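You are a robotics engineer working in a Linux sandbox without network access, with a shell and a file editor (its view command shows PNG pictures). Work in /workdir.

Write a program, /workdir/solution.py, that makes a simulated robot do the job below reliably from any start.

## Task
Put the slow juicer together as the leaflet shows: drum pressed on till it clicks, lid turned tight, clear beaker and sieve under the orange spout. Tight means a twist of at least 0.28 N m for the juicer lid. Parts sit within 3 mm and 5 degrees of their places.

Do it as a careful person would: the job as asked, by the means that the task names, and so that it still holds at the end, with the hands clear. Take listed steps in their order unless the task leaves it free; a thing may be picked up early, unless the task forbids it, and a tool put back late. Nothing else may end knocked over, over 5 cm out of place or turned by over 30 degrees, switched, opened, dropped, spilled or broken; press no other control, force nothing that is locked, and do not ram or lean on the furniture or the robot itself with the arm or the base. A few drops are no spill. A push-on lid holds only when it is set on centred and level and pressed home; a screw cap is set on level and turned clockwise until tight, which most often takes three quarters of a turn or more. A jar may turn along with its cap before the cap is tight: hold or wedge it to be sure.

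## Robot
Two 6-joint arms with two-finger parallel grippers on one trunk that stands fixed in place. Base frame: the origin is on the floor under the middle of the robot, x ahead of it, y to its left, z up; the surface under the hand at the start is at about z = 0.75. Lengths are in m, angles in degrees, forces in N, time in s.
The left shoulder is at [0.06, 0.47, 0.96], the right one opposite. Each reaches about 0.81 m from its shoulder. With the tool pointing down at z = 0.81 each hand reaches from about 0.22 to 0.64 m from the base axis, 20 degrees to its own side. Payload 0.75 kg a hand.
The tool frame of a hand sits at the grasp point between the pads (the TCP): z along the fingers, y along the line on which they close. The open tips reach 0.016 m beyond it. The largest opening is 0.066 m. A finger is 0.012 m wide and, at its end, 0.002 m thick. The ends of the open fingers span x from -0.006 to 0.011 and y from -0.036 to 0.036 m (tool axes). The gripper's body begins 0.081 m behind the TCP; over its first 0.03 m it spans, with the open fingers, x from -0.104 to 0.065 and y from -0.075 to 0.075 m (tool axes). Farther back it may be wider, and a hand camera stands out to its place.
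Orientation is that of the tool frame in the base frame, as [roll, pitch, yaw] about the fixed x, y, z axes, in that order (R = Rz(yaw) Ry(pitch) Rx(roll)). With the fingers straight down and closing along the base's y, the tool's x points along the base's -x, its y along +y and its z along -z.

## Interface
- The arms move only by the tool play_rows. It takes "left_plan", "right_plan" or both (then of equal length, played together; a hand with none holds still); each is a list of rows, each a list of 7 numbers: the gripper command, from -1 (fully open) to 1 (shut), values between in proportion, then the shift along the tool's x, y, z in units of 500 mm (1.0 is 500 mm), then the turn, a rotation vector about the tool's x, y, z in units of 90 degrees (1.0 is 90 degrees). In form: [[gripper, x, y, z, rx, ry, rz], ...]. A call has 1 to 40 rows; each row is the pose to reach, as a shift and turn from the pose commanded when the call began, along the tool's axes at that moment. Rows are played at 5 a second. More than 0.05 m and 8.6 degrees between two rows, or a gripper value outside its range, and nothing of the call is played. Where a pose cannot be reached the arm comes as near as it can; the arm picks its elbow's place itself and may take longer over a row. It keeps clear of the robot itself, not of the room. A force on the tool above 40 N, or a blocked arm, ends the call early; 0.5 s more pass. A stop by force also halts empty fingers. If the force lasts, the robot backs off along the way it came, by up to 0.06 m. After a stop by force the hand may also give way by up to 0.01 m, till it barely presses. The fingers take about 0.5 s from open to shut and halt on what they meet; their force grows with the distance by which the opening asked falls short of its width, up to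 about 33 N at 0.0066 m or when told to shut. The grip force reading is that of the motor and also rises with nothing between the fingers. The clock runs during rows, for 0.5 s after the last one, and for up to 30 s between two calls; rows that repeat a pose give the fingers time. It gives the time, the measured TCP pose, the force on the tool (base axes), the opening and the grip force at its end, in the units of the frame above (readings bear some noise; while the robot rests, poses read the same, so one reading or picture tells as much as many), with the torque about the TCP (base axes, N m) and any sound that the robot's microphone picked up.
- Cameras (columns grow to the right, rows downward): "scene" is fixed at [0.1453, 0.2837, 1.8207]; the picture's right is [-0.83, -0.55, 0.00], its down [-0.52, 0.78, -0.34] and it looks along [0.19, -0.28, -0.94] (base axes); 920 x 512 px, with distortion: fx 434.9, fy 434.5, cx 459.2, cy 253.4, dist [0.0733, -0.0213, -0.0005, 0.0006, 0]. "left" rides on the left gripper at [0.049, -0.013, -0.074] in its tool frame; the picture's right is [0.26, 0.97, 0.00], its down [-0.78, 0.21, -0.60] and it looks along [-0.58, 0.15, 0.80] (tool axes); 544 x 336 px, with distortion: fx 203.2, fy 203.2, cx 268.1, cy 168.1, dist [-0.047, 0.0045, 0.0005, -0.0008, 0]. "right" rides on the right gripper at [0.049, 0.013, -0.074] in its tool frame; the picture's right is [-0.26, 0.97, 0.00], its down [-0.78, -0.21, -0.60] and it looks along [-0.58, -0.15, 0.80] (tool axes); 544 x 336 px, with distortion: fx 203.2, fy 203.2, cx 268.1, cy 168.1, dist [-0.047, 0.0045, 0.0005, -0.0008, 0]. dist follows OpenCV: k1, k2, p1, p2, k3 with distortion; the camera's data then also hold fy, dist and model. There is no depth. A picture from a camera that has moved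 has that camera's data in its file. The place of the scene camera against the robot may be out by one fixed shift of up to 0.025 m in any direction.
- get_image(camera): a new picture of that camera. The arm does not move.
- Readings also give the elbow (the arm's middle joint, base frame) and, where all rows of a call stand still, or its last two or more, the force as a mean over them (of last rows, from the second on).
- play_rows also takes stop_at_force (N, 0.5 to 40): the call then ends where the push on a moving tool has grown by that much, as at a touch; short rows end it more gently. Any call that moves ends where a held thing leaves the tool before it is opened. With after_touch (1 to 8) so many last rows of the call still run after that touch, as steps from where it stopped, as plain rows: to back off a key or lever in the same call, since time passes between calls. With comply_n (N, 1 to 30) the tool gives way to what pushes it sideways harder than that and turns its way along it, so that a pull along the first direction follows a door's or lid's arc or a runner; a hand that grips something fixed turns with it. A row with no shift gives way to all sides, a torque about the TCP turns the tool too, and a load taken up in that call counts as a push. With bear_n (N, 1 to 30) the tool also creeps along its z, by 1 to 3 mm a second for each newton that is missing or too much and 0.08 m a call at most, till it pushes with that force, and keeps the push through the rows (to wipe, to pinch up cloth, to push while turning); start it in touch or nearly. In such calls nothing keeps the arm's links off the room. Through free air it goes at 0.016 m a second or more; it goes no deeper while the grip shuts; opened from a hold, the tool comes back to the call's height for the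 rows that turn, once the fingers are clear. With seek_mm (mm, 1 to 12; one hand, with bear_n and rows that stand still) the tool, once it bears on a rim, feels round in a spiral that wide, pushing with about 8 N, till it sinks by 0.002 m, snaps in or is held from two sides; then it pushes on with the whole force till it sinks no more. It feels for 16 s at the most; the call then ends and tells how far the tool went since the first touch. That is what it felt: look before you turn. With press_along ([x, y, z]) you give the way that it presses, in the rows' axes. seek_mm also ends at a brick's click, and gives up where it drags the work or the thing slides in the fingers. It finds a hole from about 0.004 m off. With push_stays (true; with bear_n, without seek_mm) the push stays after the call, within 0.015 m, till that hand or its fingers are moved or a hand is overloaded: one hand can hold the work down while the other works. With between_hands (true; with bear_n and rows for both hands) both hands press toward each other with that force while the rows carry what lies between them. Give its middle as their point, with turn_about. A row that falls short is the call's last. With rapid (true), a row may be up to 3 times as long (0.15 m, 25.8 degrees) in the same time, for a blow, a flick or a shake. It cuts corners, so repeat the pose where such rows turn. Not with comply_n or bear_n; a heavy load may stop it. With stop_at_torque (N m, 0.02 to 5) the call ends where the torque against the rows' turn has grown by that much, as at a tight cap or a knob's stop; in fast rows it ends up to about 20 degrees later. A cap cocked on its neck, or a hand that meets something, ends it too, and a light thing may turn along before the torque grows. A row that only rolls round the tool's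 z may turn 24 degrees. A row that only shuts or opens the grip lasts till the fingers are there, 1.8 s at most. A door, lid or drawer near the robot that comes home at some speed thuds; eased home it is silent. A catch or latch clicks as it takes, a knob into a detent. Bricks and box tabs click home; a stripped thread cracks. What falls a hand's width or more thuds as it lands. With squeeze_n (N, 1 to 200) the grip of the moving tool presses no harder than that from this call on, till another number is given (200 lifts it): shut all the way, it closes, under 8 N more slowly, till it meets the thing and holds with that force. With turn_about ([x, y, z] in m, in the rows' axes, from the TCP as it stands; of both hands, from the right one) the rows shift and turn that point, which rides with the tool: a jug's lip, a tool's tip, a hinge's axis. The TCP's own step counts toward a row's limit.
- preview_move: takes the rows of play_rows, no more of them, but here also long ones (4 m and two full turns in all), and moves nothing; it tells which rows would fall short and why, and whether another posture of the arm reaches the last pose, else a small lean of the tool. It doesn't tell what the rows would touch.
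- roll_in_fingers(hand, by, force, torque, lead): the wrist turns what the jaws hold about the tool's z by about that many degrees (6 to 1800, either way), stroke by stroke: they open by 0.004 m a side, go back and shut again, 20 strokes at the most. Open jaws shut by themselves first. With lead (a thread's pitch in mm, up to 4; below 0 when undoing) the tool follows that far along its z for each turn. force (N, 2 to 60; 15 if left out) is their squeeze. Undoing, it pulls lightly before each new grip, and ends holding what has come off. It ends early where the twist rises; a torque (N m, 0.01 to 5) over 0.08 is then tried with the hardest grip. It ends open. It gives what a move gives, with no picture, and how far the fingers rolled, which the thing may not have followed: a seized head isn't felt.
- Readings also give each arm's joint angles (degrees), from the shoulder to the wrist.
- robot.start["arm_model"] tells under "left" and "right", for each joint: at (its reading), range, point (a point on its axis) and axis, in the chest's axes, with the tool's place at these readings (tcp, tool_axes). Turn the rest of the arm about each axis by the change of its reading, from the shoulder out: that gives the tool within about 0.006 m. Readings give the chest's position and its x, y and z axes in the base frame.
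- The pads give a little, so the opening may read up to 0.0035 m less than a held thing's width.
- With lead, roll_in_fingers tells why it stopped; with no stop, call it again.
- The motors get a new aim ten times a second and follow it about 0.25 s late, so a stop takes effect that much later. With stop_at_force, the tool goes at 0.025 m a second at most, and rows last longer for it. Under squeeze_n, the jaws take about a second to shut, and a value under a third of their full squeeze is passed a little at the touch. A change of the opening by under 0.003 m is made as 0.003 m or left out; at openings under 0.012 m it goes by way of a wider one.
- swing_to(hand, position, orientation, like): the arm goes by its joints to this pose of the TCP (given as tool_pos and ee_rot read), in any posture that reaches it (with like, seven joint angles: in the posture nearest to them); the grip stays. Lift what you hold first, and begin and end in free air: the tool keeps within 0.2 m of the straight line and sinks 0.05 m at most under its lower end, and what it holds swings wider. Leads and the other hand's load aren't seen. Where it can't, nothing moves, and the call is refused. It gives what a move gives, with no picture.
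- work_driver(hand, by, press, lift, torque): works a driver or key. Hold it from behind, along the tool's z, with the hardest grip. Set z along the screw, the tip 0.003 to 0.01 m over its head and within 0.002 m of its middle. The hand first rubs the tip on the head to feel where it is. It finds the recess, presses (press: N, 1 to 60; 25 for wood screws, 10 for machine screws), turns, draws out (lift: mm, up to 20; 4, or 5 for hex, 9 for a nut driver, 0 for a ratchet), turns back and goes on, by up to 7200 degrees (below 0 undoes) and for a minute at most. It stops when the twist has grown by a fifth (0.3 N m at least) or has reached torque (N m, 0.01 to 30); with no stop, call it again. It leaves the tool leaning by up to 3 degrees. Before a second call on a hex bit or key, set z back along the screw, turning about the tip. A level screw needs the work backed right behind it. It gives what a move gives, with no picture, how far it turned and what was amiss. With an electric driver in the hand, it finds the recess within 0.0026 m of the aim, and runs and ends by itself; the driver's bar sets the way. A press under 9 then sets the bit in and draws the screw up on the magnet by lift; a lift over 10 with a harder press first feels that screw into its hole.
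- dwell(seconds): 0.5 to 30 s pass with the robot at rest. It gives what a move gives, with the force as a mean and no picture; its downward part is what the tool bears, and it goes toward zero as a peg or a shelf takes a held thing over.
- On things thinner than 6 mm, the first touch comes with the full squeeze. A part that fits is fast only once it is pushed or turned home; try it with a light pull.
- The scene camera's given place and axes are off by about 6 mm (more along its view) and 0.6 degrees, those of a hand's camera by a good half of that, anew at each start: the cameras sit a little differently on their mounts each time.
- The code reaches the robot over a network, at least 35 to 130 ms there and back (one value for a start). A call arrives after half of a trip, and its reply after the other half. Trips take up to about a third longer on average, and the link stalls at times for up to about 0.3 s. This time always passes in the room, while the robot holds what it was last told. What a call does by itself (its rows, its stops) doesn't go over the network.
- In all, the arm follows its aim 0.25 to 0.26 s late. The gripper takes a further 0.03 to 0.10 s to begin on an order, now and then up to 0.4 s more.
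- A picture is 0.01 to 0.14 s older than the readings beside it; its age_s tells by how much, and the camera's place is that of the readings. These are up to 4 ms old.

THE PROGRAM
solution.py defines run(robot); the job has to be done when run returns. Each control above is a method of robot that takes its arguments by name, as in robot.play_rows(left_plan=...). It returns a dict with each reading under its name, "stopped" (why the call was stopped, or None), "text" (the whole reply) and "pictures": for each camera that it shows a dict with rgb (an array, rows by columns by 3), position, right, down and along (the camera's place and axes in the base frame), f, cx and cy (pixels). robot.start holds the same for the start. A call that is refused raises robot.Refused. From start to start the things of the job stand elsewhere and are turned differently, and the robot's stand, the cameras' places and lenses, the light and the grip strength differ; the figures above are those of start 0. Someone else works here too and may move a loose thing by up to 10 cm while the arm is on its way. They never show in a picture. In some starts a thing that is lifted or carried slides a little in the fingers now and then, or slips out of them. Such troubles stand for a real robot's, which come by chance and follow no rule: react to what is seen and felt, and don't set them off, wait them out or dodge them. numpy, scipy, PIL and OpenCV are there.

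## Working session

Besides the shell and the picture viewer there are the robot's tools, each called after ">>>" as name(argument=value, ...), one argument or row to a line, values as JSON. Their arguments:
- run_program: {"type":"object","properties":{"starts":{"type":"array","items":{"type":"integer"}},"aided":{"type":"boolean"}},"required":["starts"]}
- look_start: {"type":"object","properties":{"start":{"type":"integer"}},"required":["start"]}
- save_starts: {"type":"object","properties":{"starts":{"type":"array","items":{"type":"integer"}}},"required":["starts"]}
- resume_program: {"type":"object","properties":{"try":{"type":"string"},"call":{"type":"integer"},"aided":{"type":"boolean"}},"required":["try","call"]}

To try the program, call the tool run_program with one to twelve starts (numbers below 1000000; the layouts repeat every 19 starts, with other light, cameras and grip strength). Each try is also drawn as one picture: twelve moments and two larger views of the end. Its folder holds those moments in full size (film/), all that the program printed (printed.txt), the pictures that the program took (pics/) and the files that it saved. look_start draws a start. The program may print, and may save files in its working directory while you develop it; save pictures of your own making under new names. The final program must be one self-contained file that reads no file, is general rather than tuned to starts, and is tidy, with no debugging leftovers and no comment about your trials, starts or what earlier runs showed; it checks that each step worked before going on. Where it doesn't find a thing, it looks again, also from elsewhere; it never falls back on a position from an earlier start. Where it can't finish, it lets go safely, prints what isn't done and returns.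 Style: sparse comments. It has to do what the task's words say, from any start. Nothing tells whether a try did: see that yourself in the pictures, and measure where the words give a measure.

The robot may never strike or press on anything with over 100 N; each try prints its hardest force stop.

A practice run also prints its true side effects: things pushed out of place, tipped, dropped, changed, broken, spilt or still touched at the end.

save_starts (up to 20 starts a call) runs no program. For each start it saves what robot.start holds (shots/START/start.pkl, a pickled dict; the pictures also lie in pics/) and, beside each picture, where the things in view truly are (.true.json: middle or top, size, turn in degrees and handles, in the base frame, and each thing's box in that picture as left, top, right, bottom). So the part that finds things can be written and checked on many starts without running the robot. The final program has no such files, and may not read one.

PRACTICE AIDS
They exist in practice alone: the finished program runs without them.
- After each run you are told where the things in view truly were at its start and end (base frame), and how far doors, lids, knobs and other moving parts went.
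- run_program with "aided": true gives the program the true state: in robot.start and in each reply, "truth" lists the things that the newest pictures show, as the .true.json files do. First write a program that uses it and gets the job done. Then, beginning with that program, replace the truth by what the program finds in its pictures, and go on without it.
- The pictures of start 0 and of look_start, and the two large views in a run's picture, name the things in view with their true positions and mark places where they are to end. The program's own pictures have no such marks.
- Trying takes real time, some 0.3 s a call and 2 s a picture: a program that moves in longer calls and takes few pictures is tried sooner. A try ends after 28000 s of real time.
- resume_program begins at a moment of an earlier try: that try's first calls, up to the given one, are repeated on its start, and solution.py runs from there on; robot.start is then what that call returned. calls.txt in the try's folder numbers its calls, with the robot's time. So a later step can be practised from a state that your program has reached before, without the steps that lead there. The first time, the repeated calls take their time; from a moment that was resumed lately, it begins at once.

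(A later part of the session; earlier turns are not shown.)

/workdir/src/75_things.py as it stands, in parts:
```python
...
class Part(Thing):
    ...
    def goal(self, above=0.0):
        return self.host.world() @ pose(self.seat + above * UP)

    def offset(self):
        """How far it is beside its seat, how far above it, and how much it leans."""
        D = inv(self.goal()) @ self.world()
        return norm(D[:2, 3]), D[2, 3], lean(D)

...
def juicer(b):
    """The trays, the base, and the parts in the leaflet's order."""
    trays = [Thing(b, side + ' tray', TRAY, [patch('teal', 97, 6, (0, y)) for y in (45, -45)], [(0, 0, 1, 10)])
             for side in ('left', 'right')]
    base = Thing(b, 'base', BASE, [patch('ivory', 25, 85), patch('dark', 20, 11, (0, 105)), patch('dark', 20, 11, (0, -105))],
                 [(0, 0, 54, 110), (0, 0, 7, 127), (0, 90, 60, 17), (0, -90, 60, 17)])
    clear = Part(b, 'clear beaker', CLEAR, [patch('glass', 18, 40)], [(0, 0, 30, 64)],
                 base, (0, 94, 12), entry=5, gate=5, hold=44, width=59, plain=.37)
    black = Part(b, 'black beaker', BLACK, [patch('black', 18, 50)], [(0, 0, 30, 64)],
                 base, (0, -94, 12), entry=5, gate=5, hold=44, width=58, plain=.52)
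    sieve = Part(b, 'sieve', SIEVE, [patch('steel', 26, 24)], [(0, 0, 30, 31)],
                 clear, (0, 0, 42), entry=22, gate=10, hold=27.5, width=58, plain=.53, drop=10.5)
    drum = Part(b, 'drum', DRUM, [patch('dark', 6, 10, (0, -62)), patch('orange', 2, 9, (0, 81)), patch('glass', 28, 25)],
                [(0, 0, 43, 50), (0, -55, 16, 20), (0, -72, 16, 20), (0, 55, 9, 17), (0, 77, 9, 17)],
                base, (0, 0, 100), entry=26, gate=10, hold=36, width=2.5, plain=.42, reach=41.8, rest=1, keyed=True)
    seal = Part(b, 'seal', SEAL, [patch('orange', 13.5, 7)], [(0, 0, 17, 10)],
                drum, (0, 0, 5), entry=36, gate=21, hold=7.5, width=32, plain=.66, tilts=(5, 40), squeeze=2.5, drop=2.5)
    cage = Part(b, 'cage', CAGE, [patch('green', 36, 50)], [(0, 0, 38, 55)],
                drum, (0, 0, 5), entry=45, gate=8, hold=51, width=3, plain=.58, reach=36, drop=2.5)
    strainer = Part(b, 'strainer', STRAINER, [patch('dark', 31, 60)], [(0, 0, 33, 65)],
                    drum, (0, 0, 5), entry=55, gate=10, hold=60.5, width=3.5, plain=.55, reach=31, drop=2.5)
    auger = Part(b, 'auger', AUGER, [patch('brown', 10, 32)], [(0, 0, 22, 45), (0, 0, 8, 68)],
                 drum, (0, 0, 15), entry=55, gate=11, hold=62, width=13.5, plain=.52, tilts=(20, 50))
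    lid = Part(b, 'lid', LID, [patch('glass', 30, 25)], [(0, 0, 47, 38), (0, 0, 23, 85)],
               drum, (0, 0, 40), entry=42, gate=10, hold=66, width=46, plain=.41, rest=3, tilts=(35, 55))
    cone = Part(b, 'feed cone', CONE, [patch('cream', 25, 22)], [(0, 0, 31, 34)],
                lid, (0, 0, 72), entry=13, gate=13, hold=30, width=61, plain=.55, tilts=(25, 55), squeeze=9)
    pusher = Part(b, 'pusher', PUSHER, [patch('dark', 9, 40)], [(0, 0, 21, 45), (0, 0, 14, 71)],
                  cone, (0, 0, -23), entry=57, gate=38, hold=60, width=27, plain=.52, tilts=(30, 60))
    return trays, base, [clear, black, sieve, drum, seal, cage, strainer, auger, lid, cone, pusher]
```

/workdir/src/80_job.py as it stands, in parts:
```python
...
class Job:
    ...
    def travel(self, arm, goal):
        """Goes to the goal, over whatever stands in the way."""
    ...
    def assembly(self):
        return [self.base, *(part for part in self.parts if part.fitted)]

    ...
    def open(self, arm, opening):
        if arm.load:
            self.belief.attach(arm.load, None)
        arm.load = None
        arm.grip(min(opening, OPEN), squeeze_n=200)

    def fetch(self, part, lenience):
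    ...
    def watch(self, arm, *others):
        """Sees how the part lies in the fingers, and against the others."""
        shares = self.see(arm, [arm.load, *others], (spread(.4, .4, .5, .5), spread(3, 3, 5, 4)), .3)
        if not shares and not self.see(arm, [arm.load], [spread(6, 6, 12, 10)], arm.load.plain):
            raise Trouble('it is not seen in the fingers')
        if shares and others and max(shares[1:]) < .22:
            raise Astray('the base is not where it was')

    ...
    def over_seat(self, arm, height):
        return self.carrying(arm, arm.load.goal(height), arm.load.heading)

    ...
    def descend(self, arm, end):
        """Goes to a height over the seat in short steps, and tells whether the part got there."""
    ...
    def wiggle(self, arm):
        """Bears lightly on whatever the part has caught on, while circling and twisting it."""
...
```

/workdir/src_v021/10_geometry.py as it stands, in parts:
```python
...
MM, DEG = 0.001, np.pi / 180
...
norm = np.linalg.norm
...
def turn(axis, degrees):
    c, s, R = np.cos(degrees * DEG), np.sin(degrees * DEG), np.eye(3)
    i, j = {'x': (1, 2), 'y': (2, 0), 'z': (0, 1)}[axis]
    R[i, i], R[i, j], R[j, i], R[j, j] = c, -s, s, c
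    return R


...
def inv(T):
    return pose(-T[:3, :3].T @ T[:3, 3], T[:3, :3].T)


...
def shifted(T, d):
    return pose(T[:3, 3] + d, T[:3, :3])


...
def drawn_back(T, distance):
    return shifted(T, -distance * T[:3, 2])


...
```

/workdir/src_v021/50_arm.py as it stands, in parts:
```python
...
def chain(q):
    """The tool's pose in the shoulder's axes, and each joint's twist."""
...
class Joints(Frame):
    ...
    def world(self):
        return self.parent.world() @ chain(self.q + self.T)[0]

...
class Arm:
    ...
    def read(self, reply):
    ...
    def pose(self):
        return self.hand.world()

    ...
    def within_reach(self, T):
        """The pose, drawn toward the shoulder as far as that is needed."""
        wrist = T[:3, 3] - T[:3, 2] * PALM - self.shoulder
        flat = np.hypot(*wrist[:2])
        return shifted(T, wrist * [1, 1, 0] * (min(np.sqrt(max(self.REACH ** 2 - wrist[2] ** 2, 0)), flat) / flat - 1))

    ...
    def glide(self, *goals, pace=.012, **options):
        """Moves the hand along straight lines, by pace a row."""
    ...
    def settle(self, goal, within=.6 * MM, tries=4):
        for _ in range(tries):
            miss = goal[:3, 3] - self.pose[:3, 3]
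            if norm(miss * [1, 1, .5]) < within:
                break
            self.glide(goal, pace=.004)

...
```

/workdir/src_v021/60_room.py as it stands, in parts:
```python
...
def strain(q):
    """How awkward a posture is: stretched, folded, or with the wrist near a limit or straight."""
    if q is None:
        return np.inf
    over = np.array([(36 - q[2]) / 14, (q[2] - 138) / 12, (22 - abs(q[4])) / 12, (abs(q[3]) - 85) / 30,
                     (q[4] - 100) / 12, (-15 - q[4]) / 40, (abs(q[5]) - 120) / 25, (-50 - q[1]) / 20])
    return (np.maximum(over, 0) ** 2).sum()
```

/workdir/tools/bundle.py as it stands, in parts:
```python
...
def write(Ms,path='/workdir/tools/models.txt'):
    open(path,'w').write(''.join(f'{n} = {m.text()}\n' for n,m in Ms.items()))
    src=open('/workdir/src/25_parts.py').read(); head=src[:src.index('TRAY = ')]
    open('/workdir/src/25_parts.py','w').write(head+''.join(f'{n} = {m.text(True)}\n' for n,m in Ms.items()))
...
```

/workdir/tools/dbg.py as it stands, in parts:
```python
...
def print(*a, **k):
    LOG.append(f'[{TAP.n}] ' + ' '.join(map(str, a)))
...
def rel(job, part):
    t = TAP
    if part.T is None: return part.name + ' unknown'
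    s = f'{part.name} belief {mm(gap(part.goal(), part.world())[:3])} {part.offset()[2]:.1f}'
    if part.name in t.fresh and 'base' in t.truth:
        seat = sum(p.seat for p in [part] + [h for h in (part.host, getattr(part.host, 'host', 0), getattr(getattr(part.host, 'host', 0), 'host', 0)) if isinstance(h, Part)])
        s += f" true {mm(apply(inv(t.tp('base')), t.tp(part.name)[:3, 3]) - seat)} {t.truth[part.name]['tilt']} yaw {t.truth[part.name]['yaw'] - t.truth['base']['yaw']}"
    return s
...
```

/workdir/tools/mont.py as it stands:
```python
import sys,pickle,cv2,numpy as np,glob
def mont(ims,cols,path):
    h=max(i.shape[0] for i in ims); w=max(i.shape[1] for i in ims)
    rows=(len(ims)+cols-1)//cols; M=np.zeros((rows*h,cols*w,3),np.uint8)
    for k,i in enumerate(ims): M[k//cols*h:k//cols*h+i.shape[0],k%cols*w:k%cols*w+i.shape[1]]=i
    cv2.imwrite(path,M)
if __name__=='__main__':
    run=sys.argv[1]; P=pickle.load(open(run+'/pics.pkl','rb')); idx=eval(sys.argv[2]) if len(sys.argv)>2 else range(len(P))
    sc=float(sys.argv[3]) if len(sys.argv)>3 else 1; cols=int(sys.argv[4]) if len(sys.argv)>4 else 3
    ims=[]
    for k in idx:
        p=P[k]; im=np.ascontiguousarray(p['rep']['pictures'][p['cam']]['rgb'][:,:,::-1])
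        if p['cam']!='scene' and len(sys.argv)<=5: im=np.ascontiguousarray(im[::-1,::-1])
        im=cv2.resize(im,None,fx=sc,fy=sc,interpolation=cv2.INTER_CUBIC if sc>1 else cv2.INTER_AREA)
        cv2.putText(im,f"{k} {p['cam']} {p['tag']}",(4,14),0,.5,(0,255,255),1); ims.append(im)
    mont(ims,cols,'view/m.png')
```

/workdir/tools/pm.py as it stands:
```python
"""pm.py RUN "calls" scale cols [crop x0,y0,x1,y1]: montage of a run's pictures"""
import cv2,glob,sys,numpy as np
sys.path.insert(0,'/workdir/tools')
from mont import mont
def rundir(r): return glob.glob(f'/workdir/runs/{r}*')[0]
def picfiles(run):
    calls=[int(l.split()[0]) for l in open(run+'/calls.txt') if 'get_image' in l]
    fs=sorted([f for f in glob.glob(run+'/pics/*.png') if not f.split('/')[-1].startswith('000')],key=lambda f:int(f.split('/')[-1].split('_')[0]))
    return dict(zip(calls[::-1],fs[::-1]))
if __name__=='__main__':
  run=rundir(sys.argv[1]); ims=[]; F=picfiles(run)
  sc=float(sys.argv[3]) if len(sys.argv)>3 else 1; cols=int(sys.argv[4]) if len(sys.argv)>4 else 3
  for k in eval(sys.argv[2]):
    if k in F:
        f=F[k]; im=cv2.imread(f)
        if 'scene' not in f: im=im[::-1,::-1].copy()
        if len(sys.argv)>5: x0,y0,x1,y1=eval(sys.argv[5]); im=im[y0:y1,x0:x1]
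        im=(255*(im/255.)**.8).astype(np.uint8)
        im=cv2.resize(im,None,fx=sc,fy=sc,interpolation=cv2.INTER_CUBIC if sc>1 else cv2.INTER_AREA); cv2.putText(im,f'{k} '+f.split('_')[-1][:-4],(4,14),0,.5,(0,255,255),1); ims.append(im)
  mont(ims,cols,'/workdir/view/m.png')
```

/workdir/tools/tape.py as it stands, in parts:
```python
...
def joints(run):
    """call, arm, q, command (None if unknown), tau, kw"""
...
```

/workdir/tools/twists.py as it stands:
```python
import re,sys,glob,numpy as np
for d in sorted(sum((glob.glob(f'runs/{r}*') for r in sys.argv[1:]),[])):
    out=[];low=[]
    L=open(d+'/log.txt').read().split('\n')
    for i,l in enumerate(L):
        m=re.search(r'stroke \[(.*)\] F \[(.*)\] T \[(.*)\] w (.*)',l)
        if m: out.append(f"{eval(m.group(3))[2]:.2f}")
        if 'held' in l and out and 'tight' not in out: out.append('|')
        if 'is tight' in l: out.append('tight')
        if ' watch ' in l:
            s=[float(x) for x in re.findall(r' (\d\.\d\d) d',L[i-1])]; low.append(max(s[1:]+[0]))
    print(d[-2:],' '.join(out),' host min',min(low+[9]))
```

```bash
cd /workdir; tail -3 runs/029*/log.txt | cut -c1-150;  awk '$1=="[485]",$1=="[531]"' runs/029_start43/log.txt | grep -v "fit " | cut -c1-140 | head -60; python3 tools/pm.py 029 "range(484,545)" 1.2 4 "(110,90,430,336)"
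```

```text
    raise Trouble(f'the {self.name} arm cannot reach')
<run_path>.Trouble: the right arm cannot reach

[485]      move r 5 by [9.9, 8.5, -6.0] miss [-1.2, -0.1, 0.7] F [-1.4, -0.3, 0.2] w 60.7  off [-1.2, -0.1, 37.1]
[486]      move r 3 by [1.1, 0.1, -6.8] miss [-0.6, 0.6, 1.8] F [2.8, 3.3, 1.7] w 60.7  off [-0.5, 0.9, 32.2]
[487]      move r 3 by [0.5, -0.7, -8.0] miss [-0.6, -0.6, -0.1] F [-1.4, -2.0, -2.2] w 60.7  off [-0.5, -0.4, 24.1]
[488]      move r 3 by [0.5, 0.6, -6.0] miss [-0.9, -0.4, -2.8] F [-3.2, -3.9, -2.9] w 60.7  off [-1.2, -0.4, 15.2]
[489]     watch feed cone belief [-1.6, -0.9, 14.8] 0.4 true [-0.1, -1.0, 14.0] 1 yaw 47.0
[490]      move r 1 by [1.4, 0.8, 2.2] miss [-1.0, -0.5, 1.6] F [-6.3, -8.9, -4.8] w 60.7  off [-1.1, -0.4, 18.6]
[491]      move r 1 by [1.0, 0.5, -1.6] miss [0.0, -0.1, -4.3] F [-0.8, -1.9, -2.6] w 60.7  off [-0.2, -0.3, 12.6]
[492]      move r 2 by [-0.0, 0.0, 4.3] miss [1.0, 2.5, -0.8] F [6.3, 9.3, 3.4] w 60.7  off [1.4, 2.5, 16.2]
[493]      move r 1 by [-1.0, -2.5, 0.8] miss [1.5, 1.1, -1.4] F [8.4, 10.3, 2.3] w 60.7  off [1.7, 0.8, 15.6]
[494]      move r 3 by [-1.6, -1.1, -6.2] miss [0.3, 0.8, 2.3] F [2.5, 2.6, 2.0] w 60.7  off [0.6, 1.1, 11.8]
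[495]      move r 3 by [-0.4, -0.9, -8.5] miss [0.0, 0.1, 8.0] F [-2.1, -1.7, 0.3] w 60.7  off [0.4, 0.5, 11.3]
[496]      move r 25 by [0.0, -0.1, -2.9] miss [0.4, -0.0, 3.2] F [2.8, 3.8, 0.8] w 60.7  off [0.6, 0.3, 11.6]
[497]      move r 2 by [-0.4, -0.0, -4.8] miss [-0.6, -1.0, 1.2] F [4.9, 5.8, 3.9] w 60.7  off [-0.6, -0.9, 7.9]
[498]      move r 3 by [0.5, 1.0, -6.1] miss [-0.3, -0.8, 5.2] F [-5.3, -7.6, -4.2] w 60.7  off [-0.3, -0.5, 7.1]
[499]     watch feed cone belief [0.8, 0.4, 10.4] 5.4 true [0.9, -1.1, 8.0] 5 yaw 48.0
[499] TRIAL 0 0 False [0.4, 0.5, 11.3] False  [0.8, 0.4, 10.4] 5.4 true [0.9, -1.1, 8.0] 5 yaw 48.0 tilt 24
[500]      move r 7 by [3.5, 2.8, 4.7] miss [-0.7, -1.0, 3.5] F [-4.9, -4.9, -3.5] w 60.7  off [-0.7, -0.8, 17.3]
[501]      move r 1 by [0.7, 0.9, 0.7] miss [-0.6, -1.1, 0.7] F [5.7, 6.9, 2.6] w 60.7  off [-0.6, -1.1, 18.7]
[502]     watch feed cone belief [-0.2, -0.5, 17.5] 0.3 true [1.5, -0.3, 18.0] 0 yaw 48.0
[503]      move r 1 by [0.4, 0.6, -0.5] miss [-0.4, -0.2, -1.1] F [3.2, 3.3, 1.2] w 60.7  off [-0.5, -0.3, 15.9]
[504]      move r 1 by [0.4, 0.2, 1.1] miss [-0.0, -0.2, -0.7] F [-3.3, -4.2, -3.0] w 60.7  off [-0.1, -0.3, 16.3]
[505]      move r 3 by [-0.1, 0.2, -6.5] miss [0.7, 0.1, 2.6] F [6.2, 8.3, 3.2] w 60.7  off [1.0, 0.1, 12.5]
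[506]      move r 4 by [-0.8, -0.1, -9.0] miss [0.7, 0.2, 7.7] F [1.7, 2.3, 2.3] w 60.7  off [1.1, 0.6, 11.3]
[507]      move r 25 by [-0.6, -0.2, -2.8] miss [-0.6, 0.9, 7.4] F [-3.7, -5.0, -1.4] w 60.7  off [-0.4, 1.2, 15.8]
[508]      move r 3 by [0.6, -0.8, -6.2] miss [0.7, 0.4, 2.1] F [2.6, 2.8, 0.4] w 60.7  off [0.8, 0.4, 11.7]
[509]      move r 3 by [-0.8, -0.4, -8.4] miss [1.0, 1.0, 6.8] F [5.8, 7.5, 5.8] w 60.7  off [1.5, 1.5, 10.3]
[510]     watch feed cone belief [1.8, 1.3, 11.1] 2.0 true [2.6, 0.6, 11.0] 1 yaw 48.0
[510] TRIAL 1.5 0 False [1.1, 0.6, 11.3] False  [1.8, 1.3, 11.1] 2.0 true [2.6, 0.6, 11.0] 1 yaw 48.0 tilt 20
[511]      move r 3 by [-3.4, -0.8, 7.3] miss [0.3, -0.0, -0.5] F [-5.5, -6.9, -5.4] w 60.7  off [0.1, -0.2, 17.5]
[512]     watch feed cone belief [-0.0, -0.2, 17.5] 0.0 true [1.5, -0.0, 18.0] 1 yaw 48.0
[513]      move r 3 by [-0.2, 0.2, -6.9] miss [1.8, 1.9, 5.2] F [6.7, 7.5, 3.9] w 60.7  off [2.1, 2.1, 15.9]
[514]      move r 25 by [-1.7, -1.9, -2.9] miss [1.7, -0.5, 0.8] F [-5.0, -6.8, -4.8] w 60.7  off [1.6, -0.6, 13.8]
[515]      move r 2 by [-1.8, 0.4, -5.6] miss [2.0, -0.3, 3.3] F [3.7, 5.3, 1.5] w 60.7  off [2.2, -0.3, 11.6]
[516]      move r 4 by [-2.1, 0.3, -8.9] miss [1.3, -0.7, 7.1] F [-0.1, -2.4, -0.4] w 60.7  off [1.6, -0.5, 9.8]
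[517]     watch feed cone belief [1.8, -0.4, 9.6] 0.8 true [2.5, -0.1, 10.0] 1 yaw 48.0
[517] TRIAL -1.5 0 False [2.1, 2.1, 15.9] False  [1.8, -0.4, 9.6] 0.8 true [2.5, -0.1, 10.0] 1 yaw 48.0 tilt 19
[518]      move r 2 by [0.1, 2.3, 4.3] miss [1.4, 0.9, 1.1] F [-1.1, -0.6, -0.8] w 60.7  off [1.5, 1.0, 15.0]
[519]      move r 2 by [-1.3, -0.8, 3.1] miss [-0.2, -1.3, 3.7] F [-7.2, -9.6, -5.1] w 60.7  off [-0.3, -1.1, 21.7]
[520]     watch feed cone belief [-0.4, -1.6, 21.8] 0.2 true [1.0, -1.6, 22.0] 1 yaw 48.0
[521]      move r 2 by [0.4, 1.7, -4.8] miss [0.7, 0.3, 3.5] F [-7.2, -9.5, -4.7] w 60.7  off [0.7, 0.3, 20.4]
[522]      move r 1 by [-0.7, -0.3, -3.5] miss [1.1, -0.2, -0.1] F [0.4, 2.6, -1.0] w 60.7  off [1.1, -0.4, 16.9]
[523]      move r 1 by [-1.1, 0.2, 0.1] miss [0.2, 0.2, 4.7] F [7.2, 10.1, 3.0] w 60.7  off [0.5, 0.7, 21.7]
[524]      move r 2 by [-0.2, -0.3, -4.7] miss [0.7, 0.5, -0.5] F [8.8, 10.4, 4.3] w 60.7  off [0.7, 0.4, 16.5]
[525]      move r 3 by [-0.9, -0.5, -6.5] miss [1.1, -0.4, 1.2] F [9.2, 11.6, 5.4] w 60.7  off [1.2, -0.4, 11.3]
[526]      move r 3 by [-1.2, 0.3, -7.7] miss [-0.6, -1.1, 7.7] F [0.7, 2.3, 1.7] w 60.7  off [-0.5, -0.7, 11.3]
[527]      move r 25 by [0.7, 1.1, -2.9] miss [0.7, -1.8, 3.0] F [-3.3, -4.9, -2.8] w 60.5  off [0.5, -1.8, 11.3]
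[528]      move r 2 by [-0.7, 1.8, -4.8] miss [-0.2, -1.3, -3.5] F [-3.9, -4.6, -6.0] w 60.5  off [-0.4, -1.5, 3.0]
[529]      move r 1 by [0.1, 1.3, -1.3] miss [-0.1, -0.9, -0.1] F [9.1, 12.0, 5.7] w 60.4  off [-0.1, -0.7, 1.7]
[530]      move r 2 by [-0.0, 0.8, -4.7] miss [0.1, -1.1, 1.5] F [-5.5, -7.6, -4.3] w 59.6  off [0.1, -1.2, -1.5]
```

View /workdir/view/m.png

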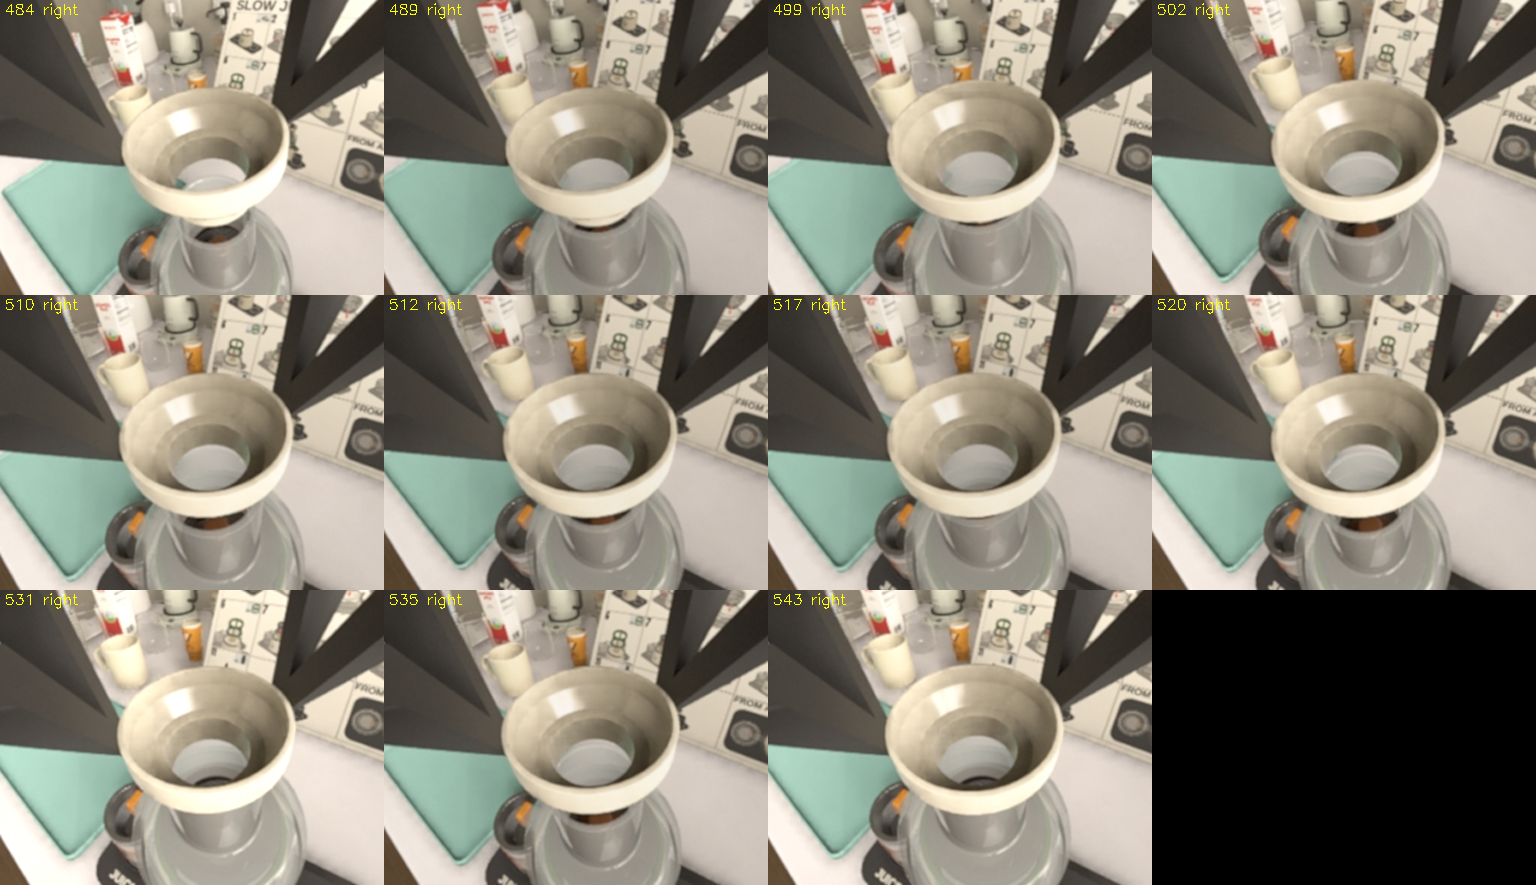

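```bash
cd /workdir/tools; cat > e6.py <<'E'
from cases import *
rows=[]
for f in glob.glob('/workdir/runs/0[12][902]_*/tape.pkl'):
    if f.split('/')[-2][:3] not in ('019','020','022'): continue
    _,n0,calls,log=pickle.load(open(f,'rb'))
    for e in log:
        if e[0]=='move' and e[7]:
            _,n,name,q0,path,q1,x,free,F,load=e
            d=norm(chain(path[-1])[0][:3,3]-chain(q0)[0][:3,3])
            if d<.01:
                m=chain(q1)[0][:3,3]-chain(path[-1])[0][:3,3]
                rows.append((path[-1][2],norm(m[:2])/MM,abs(m[2])/MM,norm(chain(q1)[0][:2,3]),load or ''))
R=np.array([r[:4] for r in rows])
for a,b in ((0,30),(30,36),(36,42),(42,50),(50,60),(60,75),(75,90),(90,150)):
    k=(R[:,0]>=a)&(R[:,0]<b); print(a,b,k.sum(),'lat',np.percentile(R[k,1],[50,90]),'z',np.percentile(R[k,2],[50,90]),'reach',R[k,3].mean().round(2))
for p in set(r[4] for r in rows): print(p.ljust(13),np.percentile([r[0] for r in rows if r[4]==p],[0,10,50,90]))
E
python3 e6.py; grep -h "choose" ../runs/022*/log.txt | grep -v inf | cut -c1-70 | awk '{$1="";print}' | sort | awk '{printf "%s;", $0} END{print ""}' | sed 's/ choose//g; s/\.0//g'
```

```text
0 30 95 lat [0.91 1.7 ] z [1.69 3.93] reach 0.59
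30 36 93 lat [1.01 1.73] z [1.13 3.23] reach 0.62
36 42 213 lat [0.95 1.73] z [1.05 2.77] reach 0.62
42 50 252 lat [0.89 1.67] z [0.89 2.2 ] reach 0.6
50 60 174 lat [0.98 2.26] z [1.01 2.28] reach 0.58
60 75 172 lat [0.88 1.51] z [0.51 1.47] reach 0.55
75 90 267 lat [0.89 1.72] z [0.54 1.44] reach 0.51
90 150 535 lat [0.92 1.82] z [0.44 1.17] reach 0.4
              [ 22.43  55.05 106.13 130.8 ]
black beaker  [59.06 65.98 78.4  99.9 ]
cage          [33.56 40.93 55.85 80.69]
auger         [30.81 36.26 43.97 75.03]
seal          [18.02 20.27 29.15 59.88]
drum          [31.58 35.88 49.7  84.32]
sieve         [ 55.4   60.14  83.42 104.17]
strainer      [33.33 37.57 45.18 54.35]
lid           [33.09 41.53 58.6  67.8 ]
feed cone     [21.46 30.08 37.84 45.61]
pusher        [21.11 30.53 41.76 74.62]
clear beaker  [ 57.02  58.09  85.08 106.43]
 auger left [6, 45, 0, -60, -60]; auger left [6.6, 50, 0, -60, -70]; auger right [3.5, 20, 0, 40, 50]; auger right [3.7, 20, 0, 40, 50]; auger right [3.8, 20, 0, 30, 50]; auger right [5.1, 35, 0, 60, 50]; black beaker left [11.6, 25, 0, 60, -80]; black beaker right [0, 20, 0, 10, 60]; black beaker right [0.1, 20, 0, 10, 50]; black beaker right [0.1, 20, 0, 10, 60]; black beaker right [0.1, 20, 0, 10, 60]; cage left [3.8, 20, -1, -20, -50]; cage left [3.8, 20, -1, -30, -50]; cage left [3.8, 20, -1, -30, -50]; cage left [4.7, 30, 1, -30, -50]; clear beaker left [0, 20, 0, -10, -50]; clear beaker left [0.1, 20, 0, -20, -50]; clear beaker left [0.1, 20, 0, -30, -50]; clear beaker left [0.2, 20, 0, -30, -50]; clear beaker left [0.2, 20, 0, -30, -70]; drum left [0.2, 20, -1, -27, -20]; drum left [0.2, 20, -1, -34.4, -30]; drum left [0.2, 20, -1, -36.3, -30]; drum left [0.5, 25, 1, -26.6, -30]; feed cone right [0.2, 25, 0, -10, 50]; feed cone right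 [0.2, 25, 0, 0, 50]; feed cone right [0.3, 25, 0, 60, 50]; feed cone right [1.4, 40, 0, 0, 50]; lid right [0.1, 35, 0, 40, 50]; lid right [0.1, 35, 0, 50, 50]; lid right [0.2, 35, 0, 0, 50]; lid right [0.2, 35, 0, 20, 50]; pusher right [5.8, 30, 0, 30, 50]; pusher right [5.8, 30, 0, 40, 50]; pusher right [5.9, 30, 0, -20, 50]; pusher right [7.1, 45, 0, 0, 50]; seal left [0.7, 10, 0, -30, -50]; seal left [0.7, 10, 0, -30, -50]; seal left [0.7, 10, 0, -30, -50]; seal left [2.1, 25, 0, -10, -50]; sieve left [2.7, 20, 0, -10, -60]; sieve left [2.7, 20, 0, -50, -50]; sieve left [2.8, 20, 0, -40, -50]; sieve left [2.8, 20, 0, -50, -50]; sieve left [2.8, 20, 0, 20, -50]; strainer right [4.7, 20, -1, 10, 50]; strainer right [4.7, 20, -1, 20, 50]; strainer right [4.8, 20, -1, 20, 50]; strainer right [6.2, 30, -1, 30, 40];
```

```bash
cd /workdir; python3 - <<'E'
def sub(f,a,b):
    s=open(f).read(); assert s.count(a)==1,(f,a,s.count(a)); open(f,'w').write(s.replace(a,b))
sub('src/50_arm.py','(36 - q[2]) / 14','(44 - q[2]) / 14')
sub('src/75_things.py','width=59, plain=.37)','width=59, plain=.37, drop=1)')
sub('src/75_things.py','width=58, plain=.52)','width=58, plain=.52, drop=1)')
sub('src/75_things.py','tilts=(25, 55), squeeze=9','tilts=(30, 55), squeeze=9')
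E
cat > tools/x5.py <<'E'

def mount(job, part):
    arm = job.fetch(part, 0)
    job.travel(arm, arm.within_reach(drawn_back(job.over_seat(arm, part.entry + .012), .02)))
    job.watch(arm, *job.assembly())
    seat, h0 = part.seat.copy(), part.heading
    for k in range(16):
        part.seat = seat + turn('z', 45 * (k // 2))[:, 0] * 1.5 * MM
        job.descend(arm, part.gate + 5 * MM); job.watch(arm, *job.assembly())
        arm.settle(job.over_seat(arm, part.gate + 4 * MM), .7 * MM, 4)
        ok = job.descend(arm, -3 * MM); res = [ok]
        for j in range(2):
            if ok: break
            if k % 2: job.wiggle(arm)
            else:
                job.watch(arm, *job.assembly()); D = inv(part.goal()) @ part.world(); low = D[:3, 2] * [1, 1, 0]
                res.append(round(part.offset()[2], 1))
                if part.offset()[2] > 1.5:
                    arm.glide(shifted(job.over_seat(arm, part.offset()[1] - 2 * MM), part.goal()[:3, :3] @ low / norm(low) * 2.5 * MM), pace=.003, free=False)
                else: job.wiggle(arm)
            ok = job.descend(arm, -3 * MM); res.append(ok)
        job.watch(arm, *job.assembly())
        print('TRIAL', k, res, rel(job, part).split('belief')[-1], 'tilt', round(np.arccos(-arm.pose[2,2]) / DEG), round(arm.joints.q[2]))
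    raise SystemError
Job.mount = mount
E
python3 tools/build.py dbg x5 022_start43:471
```

```text
/workdir/runs/022_start43/state_471_before_feed_cone.bin
1648 linesTraceback (most recent call last):
  File "<stdin>", line 3, in <module>
  File "<stdin>", line 2, in sub
AssertionError: ('src/50_arm.py', '(36 - q[2]) / 14', 0)
```

>>> resume_program(
  try="022_start43",
  call=471,
  aided=true,
)

```text
start 43: the program ran to its end; ended at 1184 s after 201 calls; force stops 0; side effects: sj funnel is still touched; picture: runs/030_start43/film.png
truly, at the start (base frame, m): slow juicer base middle [0.55, 0.005, 0.813], turned -90.0 degrees; green wiper cage middle [0.499, 0.208, 0.781], turned -90.0 degrees; clear juice beaker middle [0.387, 0.414, 0.786], turned -90.0 degrees; froth sieve middle [0.387, 0.32, 0.769], turned -90.0 degrees; orange seal middle [0.387, 0.238, 0.759], turned -90.0 degrees; cone strainer middle [0.496, -0.321, 0.786], turned -90.0 degrees; black pulp beaker middle [0.496, -0.415, 0.786], turned -90.0 degrees; brown auger middle [0.378, -0.205, 0.788], turned -90.0 degrees; cream feed cone middle [0.384, -0.297, 0.771], turned -90.0 degrees; black pusher middle [0.384, -0.391, 0.79], turned -90.0 degrees; juicing drum middle [0.499, 0.365, 0.779], turned -90.0 degrees; juicer lid middle [0.49, -0.211, 0.796], turned -90.0 degrees; left juicer tray middle [0.445, 0.31, 0.756], turned -90.0 degrees; right juicer tray middle [0.44, -0.305, 0.756], turned -90.0 degrees; juicer leaflet middle [0.755, 0.005, 0.883], turned -90.0 degrees
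truly, at the end (base frame, m): slow juicer base middle [0.421, 0.007, 0.813], turned -84.0 degrees; green wiper cage middle [0.421, 0.006, 0.883], turned -107.0 degrees; clear juice beaker middle [0.412, 0.099, 0.794], turned -112.0 degrees; froth sieve middle [0.412, 0.099, 0.819], turned -125.0 degrees; cone strainer middle [0.422, 0.006, 0.888], turned -55.0 degrees; black pulp beaker middle [0.431, -0.086, 0.794], turned -40.0 degrees; brown auger middle [0.421, 0.006, 0.9], turned -81.0 degrees; cream feed cone middle [0.421, 0.006, 0.98], turned -25.0 degrees; juicing drum middle [0.421, 0.008, 0.875], turned -84.0 degrees; juicer lid middle [0.421, 0.007, 0.932], turned 180.0 degrees; juicer leaflet middle [0.755, 0.005, 0.883], turned -90.0 degrees; left juicer tray middle [0.445, 0.31, 0.756], turned -90.0 degrees; right juicer tray middle [0.44, -0.305, 0.756], turned -90.0 degrees; green ice cream ball middle [0.681, -0.238, 0.779], turned -50.0 degrees; blue ice cream ball middle [0.663, -0.27, 0.779], turned -10.0 degrees; blue ice cream ball middle [0.68, -0.258, 0.767], turned 110.0 degrees
[501] TRIAL 0 [np.False_, np.float64(3.0), np.False_, np.float64(0.3), np.True_]  [-1.3, -0.4, 0.0] 0.7 true [-0.5, -0.1, -0.0] 2 yaw 49.0 tilt 22 37
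[515] TRIAL 1 [np.False_, np.True_]  [-2.5, -0.8, 3.1] 6.7 true [0.6, 0.8, -2.0] 8 yaw 52.0 tilt 30 50
[527] TRIAL 2 [np.True_]  [-0.6, -1.1, 0.4] 0.8 true [-0.1, -1.2, -1.0] 2 yaw 55.0 tilt 39 64
[536] TRIAL 3 [np.True_]  [-0.4, -1.2, -0.2] 0.5 true [-0.1, -1.2, -0.0] 0 yaw 57.0 tilt 41 67
[548] TRIAL 4 [np.True_]  [0.3, -1.4, 0.3] 1.1 true [-0.0, -1.5, -1.0] 2 yaw 59.0 tilt 40 65
[560] TRIAL 5 [np.True_]  [0.2, -1.2, -0.1] 0.3 true [-0.0, -1.5, -0.0] 0 yaw 59.0 tilt 41 66
[569] TRIAL 6 [np.True_]  [1.5, -0.7, -0.2] 0.4 true [2.1, -1.2, -0.0] 0 yaw 59.0 tilt 39 64
[581] TRIAL 7 [np.True_]  [0.8, -0.8, -0.2] 0.6 true [1.1, -1.1, -0.0] 0 yaw 59.0 tilt 38 63
[596] TRIAL 8 [np.False_, np.float64(7.8), np.True_]  [2.0, -0.0, -0.1] 0.9 true [2.5, -0.1, -0.0] 0 yaw 59.0 tilt 44 70
[608] TRIAL 9 [np.True_]  [1.5, -0.3, -0.1] 0.9 true [1.5, -0.0, -0.0] 0 yaw 59.0 tilt 43 69
[616] TRIAL 10 [np.True_]  [0.8, 0.0, 0.4] 1.2 true [1.0, 0.1, -0.0] 1 yaw 59.0 tilt 40 66
[628] TRIAL 11 [np.True_]  [1.3, 0.9, -0.1] 0.7 true [1.1, 1.1, -0.0] 0 yaw 59.0 tilt 38 63
[637] TRIAL 12 [np.True_]  [-0.4, 0.5, 0.0] 1.5 true [-0.1, 0.5, -0.0] 1 yaw 59.0 tilt 36 61
[649] TRIAL 13 [np.True_]  [0.3, 0.7, -0.6] 0.4 true [0.9, 0.4, -0.0] 0 yaw 59.0 tilt 32 55
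[661] TRIAL 14 [np.True_]  [-0.7, 0.4, -0.5] 0.3 true [-0.2, -0.0, -0.0] 0 yaw 59.0 tilt 30 52
[672] TRIAL 15 [np.True_]  [-1.4, 0.3, -0.3] 1.2 true [-1.2, 0.1, -0.0] 1 yaw 59.0 tilt 32 56
[672] CRASH Traceback (most recent call last):
  File "solution.py", line 1615, in run
    if STATE: tap.first = STATE[0]; resume(thawed(base64.b64decode(STATE[1]), tap), STATE[2])
```

```bash
cd /workdir; grep -n "q\[2\]" src/*.py; cat > tools/sub.py <<'E'
def sub(f,a,b):
    f='/workdir/src/'+f; s=open(f).read(); assert s.count(a)==1,(f,a,s.count(a)); open(f,'w').write(s.replace(a,b))
def between(f,a,b,new):
    f='/workdir/src/'+f; s=open(f).read(); assert s.count(a)==1,(f,a,s.count(a)); i=s.index(a); j=s.index(b,i+1) if b else len(s); open(f,'w').write(s[:i]+new+s[j:])
E
cd tools; python3 - <<'E'
from sub import *
sub('60_room.py','(36 - q[2]) / 14','(44 - q[2]) / 14')
sub('75_things.py','width=59, plain=.37)','width=59, plain=.37, drop=1)')
sub('75_things.py','width=58, plain=.52)','width=58, plain=.52, drop=1)')
sub('75_things.py','tilts=(25, 55), squeeze=9','tilts=(35, 55), squeeze=9')
print('ok')
E
cd ..; grep -n "strain(" src/80_job.py | cut -c1-170
```

```text
src/50_arm.py:78:        upper, fore = np.sin(q[1] * DEG), np.sin((q[1] + q[2]) * DEG)
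src/60_room.py:30:    over = np.array([(36 - q[2]) / 14, (q[2] - 138) / 12, (22 - abs(q[4])) / 12, (abs(q[3]) - 85) / 30,
ok
75:                cost += strain(arm.angles(T)) + 20 * crowding(apply(T, cloud), posts, .035)
192:                cost = sum(strain(arm.angles(shifted(T, p))) for p in (base.place + .02 * UP, goal))
243:            cost = max(strain(arm.angles(hand)), strain(arm.angles(shifted(hand, lift * UP))))
334:                options.append((strain(arm.angles(T)) + 10 * crowding(apply(T, cloud), posts, .03) + abs(swing) / 100, T))
436:        tilt = min(range(5, 41, 5), key=lambda t: strain(arm.angles(at(.03, t))) + t / 40)
459:                            if strain(arm.angles(lid.grasp(lid.goal(), h, tilt, 0))) < 1]
```

```bash
cd /workdir; grep -h "SOUGHT\|not where" runs/022_start39/log.txt | cut -c1-140; for d in runs/019_* runs/020_* runs/022_*; do python3 - $d <<'E'
import sys,re,pickle
d=sys.argv[1]; L=open(d+'/log.txt').read()
a=re.findall(r' SEATED lid.*yaw (\S+)',L); b=re.findall(r'tight.*',L)
_,n0,calls,log=pickle.load(open(d+'/tape.pkl','rb'))
t=[e[5] for e in log if e[0]=='look' and 'lid' in e[5] and 'base' in e[5]]
if a: print(d[-11:],'true turn',(float(a[-1])-(t[-1]['lid']['yaw']-t[-1]['base']['yaw']))%360,b,t[-1]['lid']['foot_top_z'], [k for k in t[-1]['lid']] if '29' in d else '')
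E
done; python3 tools/twists.py 022
```

```text
[63] Clear beaker: it is not where it was.
[70]   SOUGHT clear beaker [477.5, 468.1, 754.0] 0 true ([0.476, 0.466, 0.786], [0.754, 0.818], -91.0, 0)
[99] Black beaker: it is not where it was.
[125]   SOUGHT black beaker [537.8, -383.9, 754.0] 0 true ([0.531, -0.386, 0.786], [0.754, 0.818], -91.0, 0)
019_start29 true turn 0.0 ['tight: 0.95 N m after 105 degrees.'] [0.89, 0.974] ['name', 'centre', 'size', 'yaw', 'tilt', 'foot_top_z']
019_start30 true turn 0.0 ['tight: 1.21 N m after 105 degrees.'] [0.89, 0.974] 
019_start31 true turn 0.0 ['tight: 0.82 N m after 112 degrees.'] [0.89, 0.974] 
019_start32 true turn 0.0 ['tight: 0.97 N m after 105 degrees.'] [0.89, 0.974] 
019_start33 true turn 0.0 ['tight: 0.76 N m after 112 degrees.'] [0.89, 0.974] 
019_start36 true turn 0.0 ['tight: 1.00 N m after 112 degrees.'] [0.89, 0.974] 
019_start37 true turn 0.0 ['tight: 0.79 N m after 112 degrees.'] [0.89, 0.974] 
019_start38 true turn 0.0 ['tight: 0.77 N m after 98 degrees.'] [0.89, 0.974] 
020_start34 true turn 90.0 ['tight: 1.35 N m after 96 degrees.'] [0.89, 0.974] 
020_start35 true turn 90.0 ['tight: 1.08 N m after 100 degrees.'] [0.89, 0.974] 
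022_start39 true turn 111.0 ['tight: 0.90 N m after 122 degrees.'] [0.89, 0.974] 
022_start40 true turn 90.0 ['tight: 0.79 N m after 96 degrees.'] [0.89, 0.974] 
022_start43 true turn 90.0 ['tight: 0.80 N m after 96 degrees.'] [0.89, 0.974] 
022_start44 true turn 90.0 ['tight: 0.81 N m after 96 degrees.'] [0.89, 0.974] 
39 0.16 0.09 0.20 0.17 0.10 0.09 0.09 0.12 0.14 0.12 0.15 0.22 | 0.29 0.35 0.35 0.41 0.43 0.44 0.58 0.88 tight  host min 0.47
40 0.18 0.18 0.11 0.13 0.07 0.11 0.11 0.10 0.19 0.31 0.34 0.36 0.40 0.40 | 0.76 tight  host min 0.47
43 0.19 0.17 0.13 0.15 0.10 0.08 0.10 0.10 0.23 0.27 0.31 0.38 0.41 0.45 0.45 | 0.78 tight  host min 0.37
44 0.16 0.14 0.14 0.17 0.08 0.11 0.11 0.12 0.17 0.30 0.36 0.39 0.40 0.43 | 0.79 tight  host min 0.3
```

```bash
cd /workdir; ls; wc -l src/*
```

```text
pics
runs
shots
solution.py
src
src_v018
src_v021
start0
tools
view
   82 src/10_geometry.py
  106 src/20_shape.py
   53 src/25_parts.py
   71 src/30_view.py
  137 src/40_belief.py
  240 src/50_arm.py
   32 src/60_room.py
   84 src/70_search.py
   91 src/75_things.py
  575 src/80_job.py
 1471 total
```

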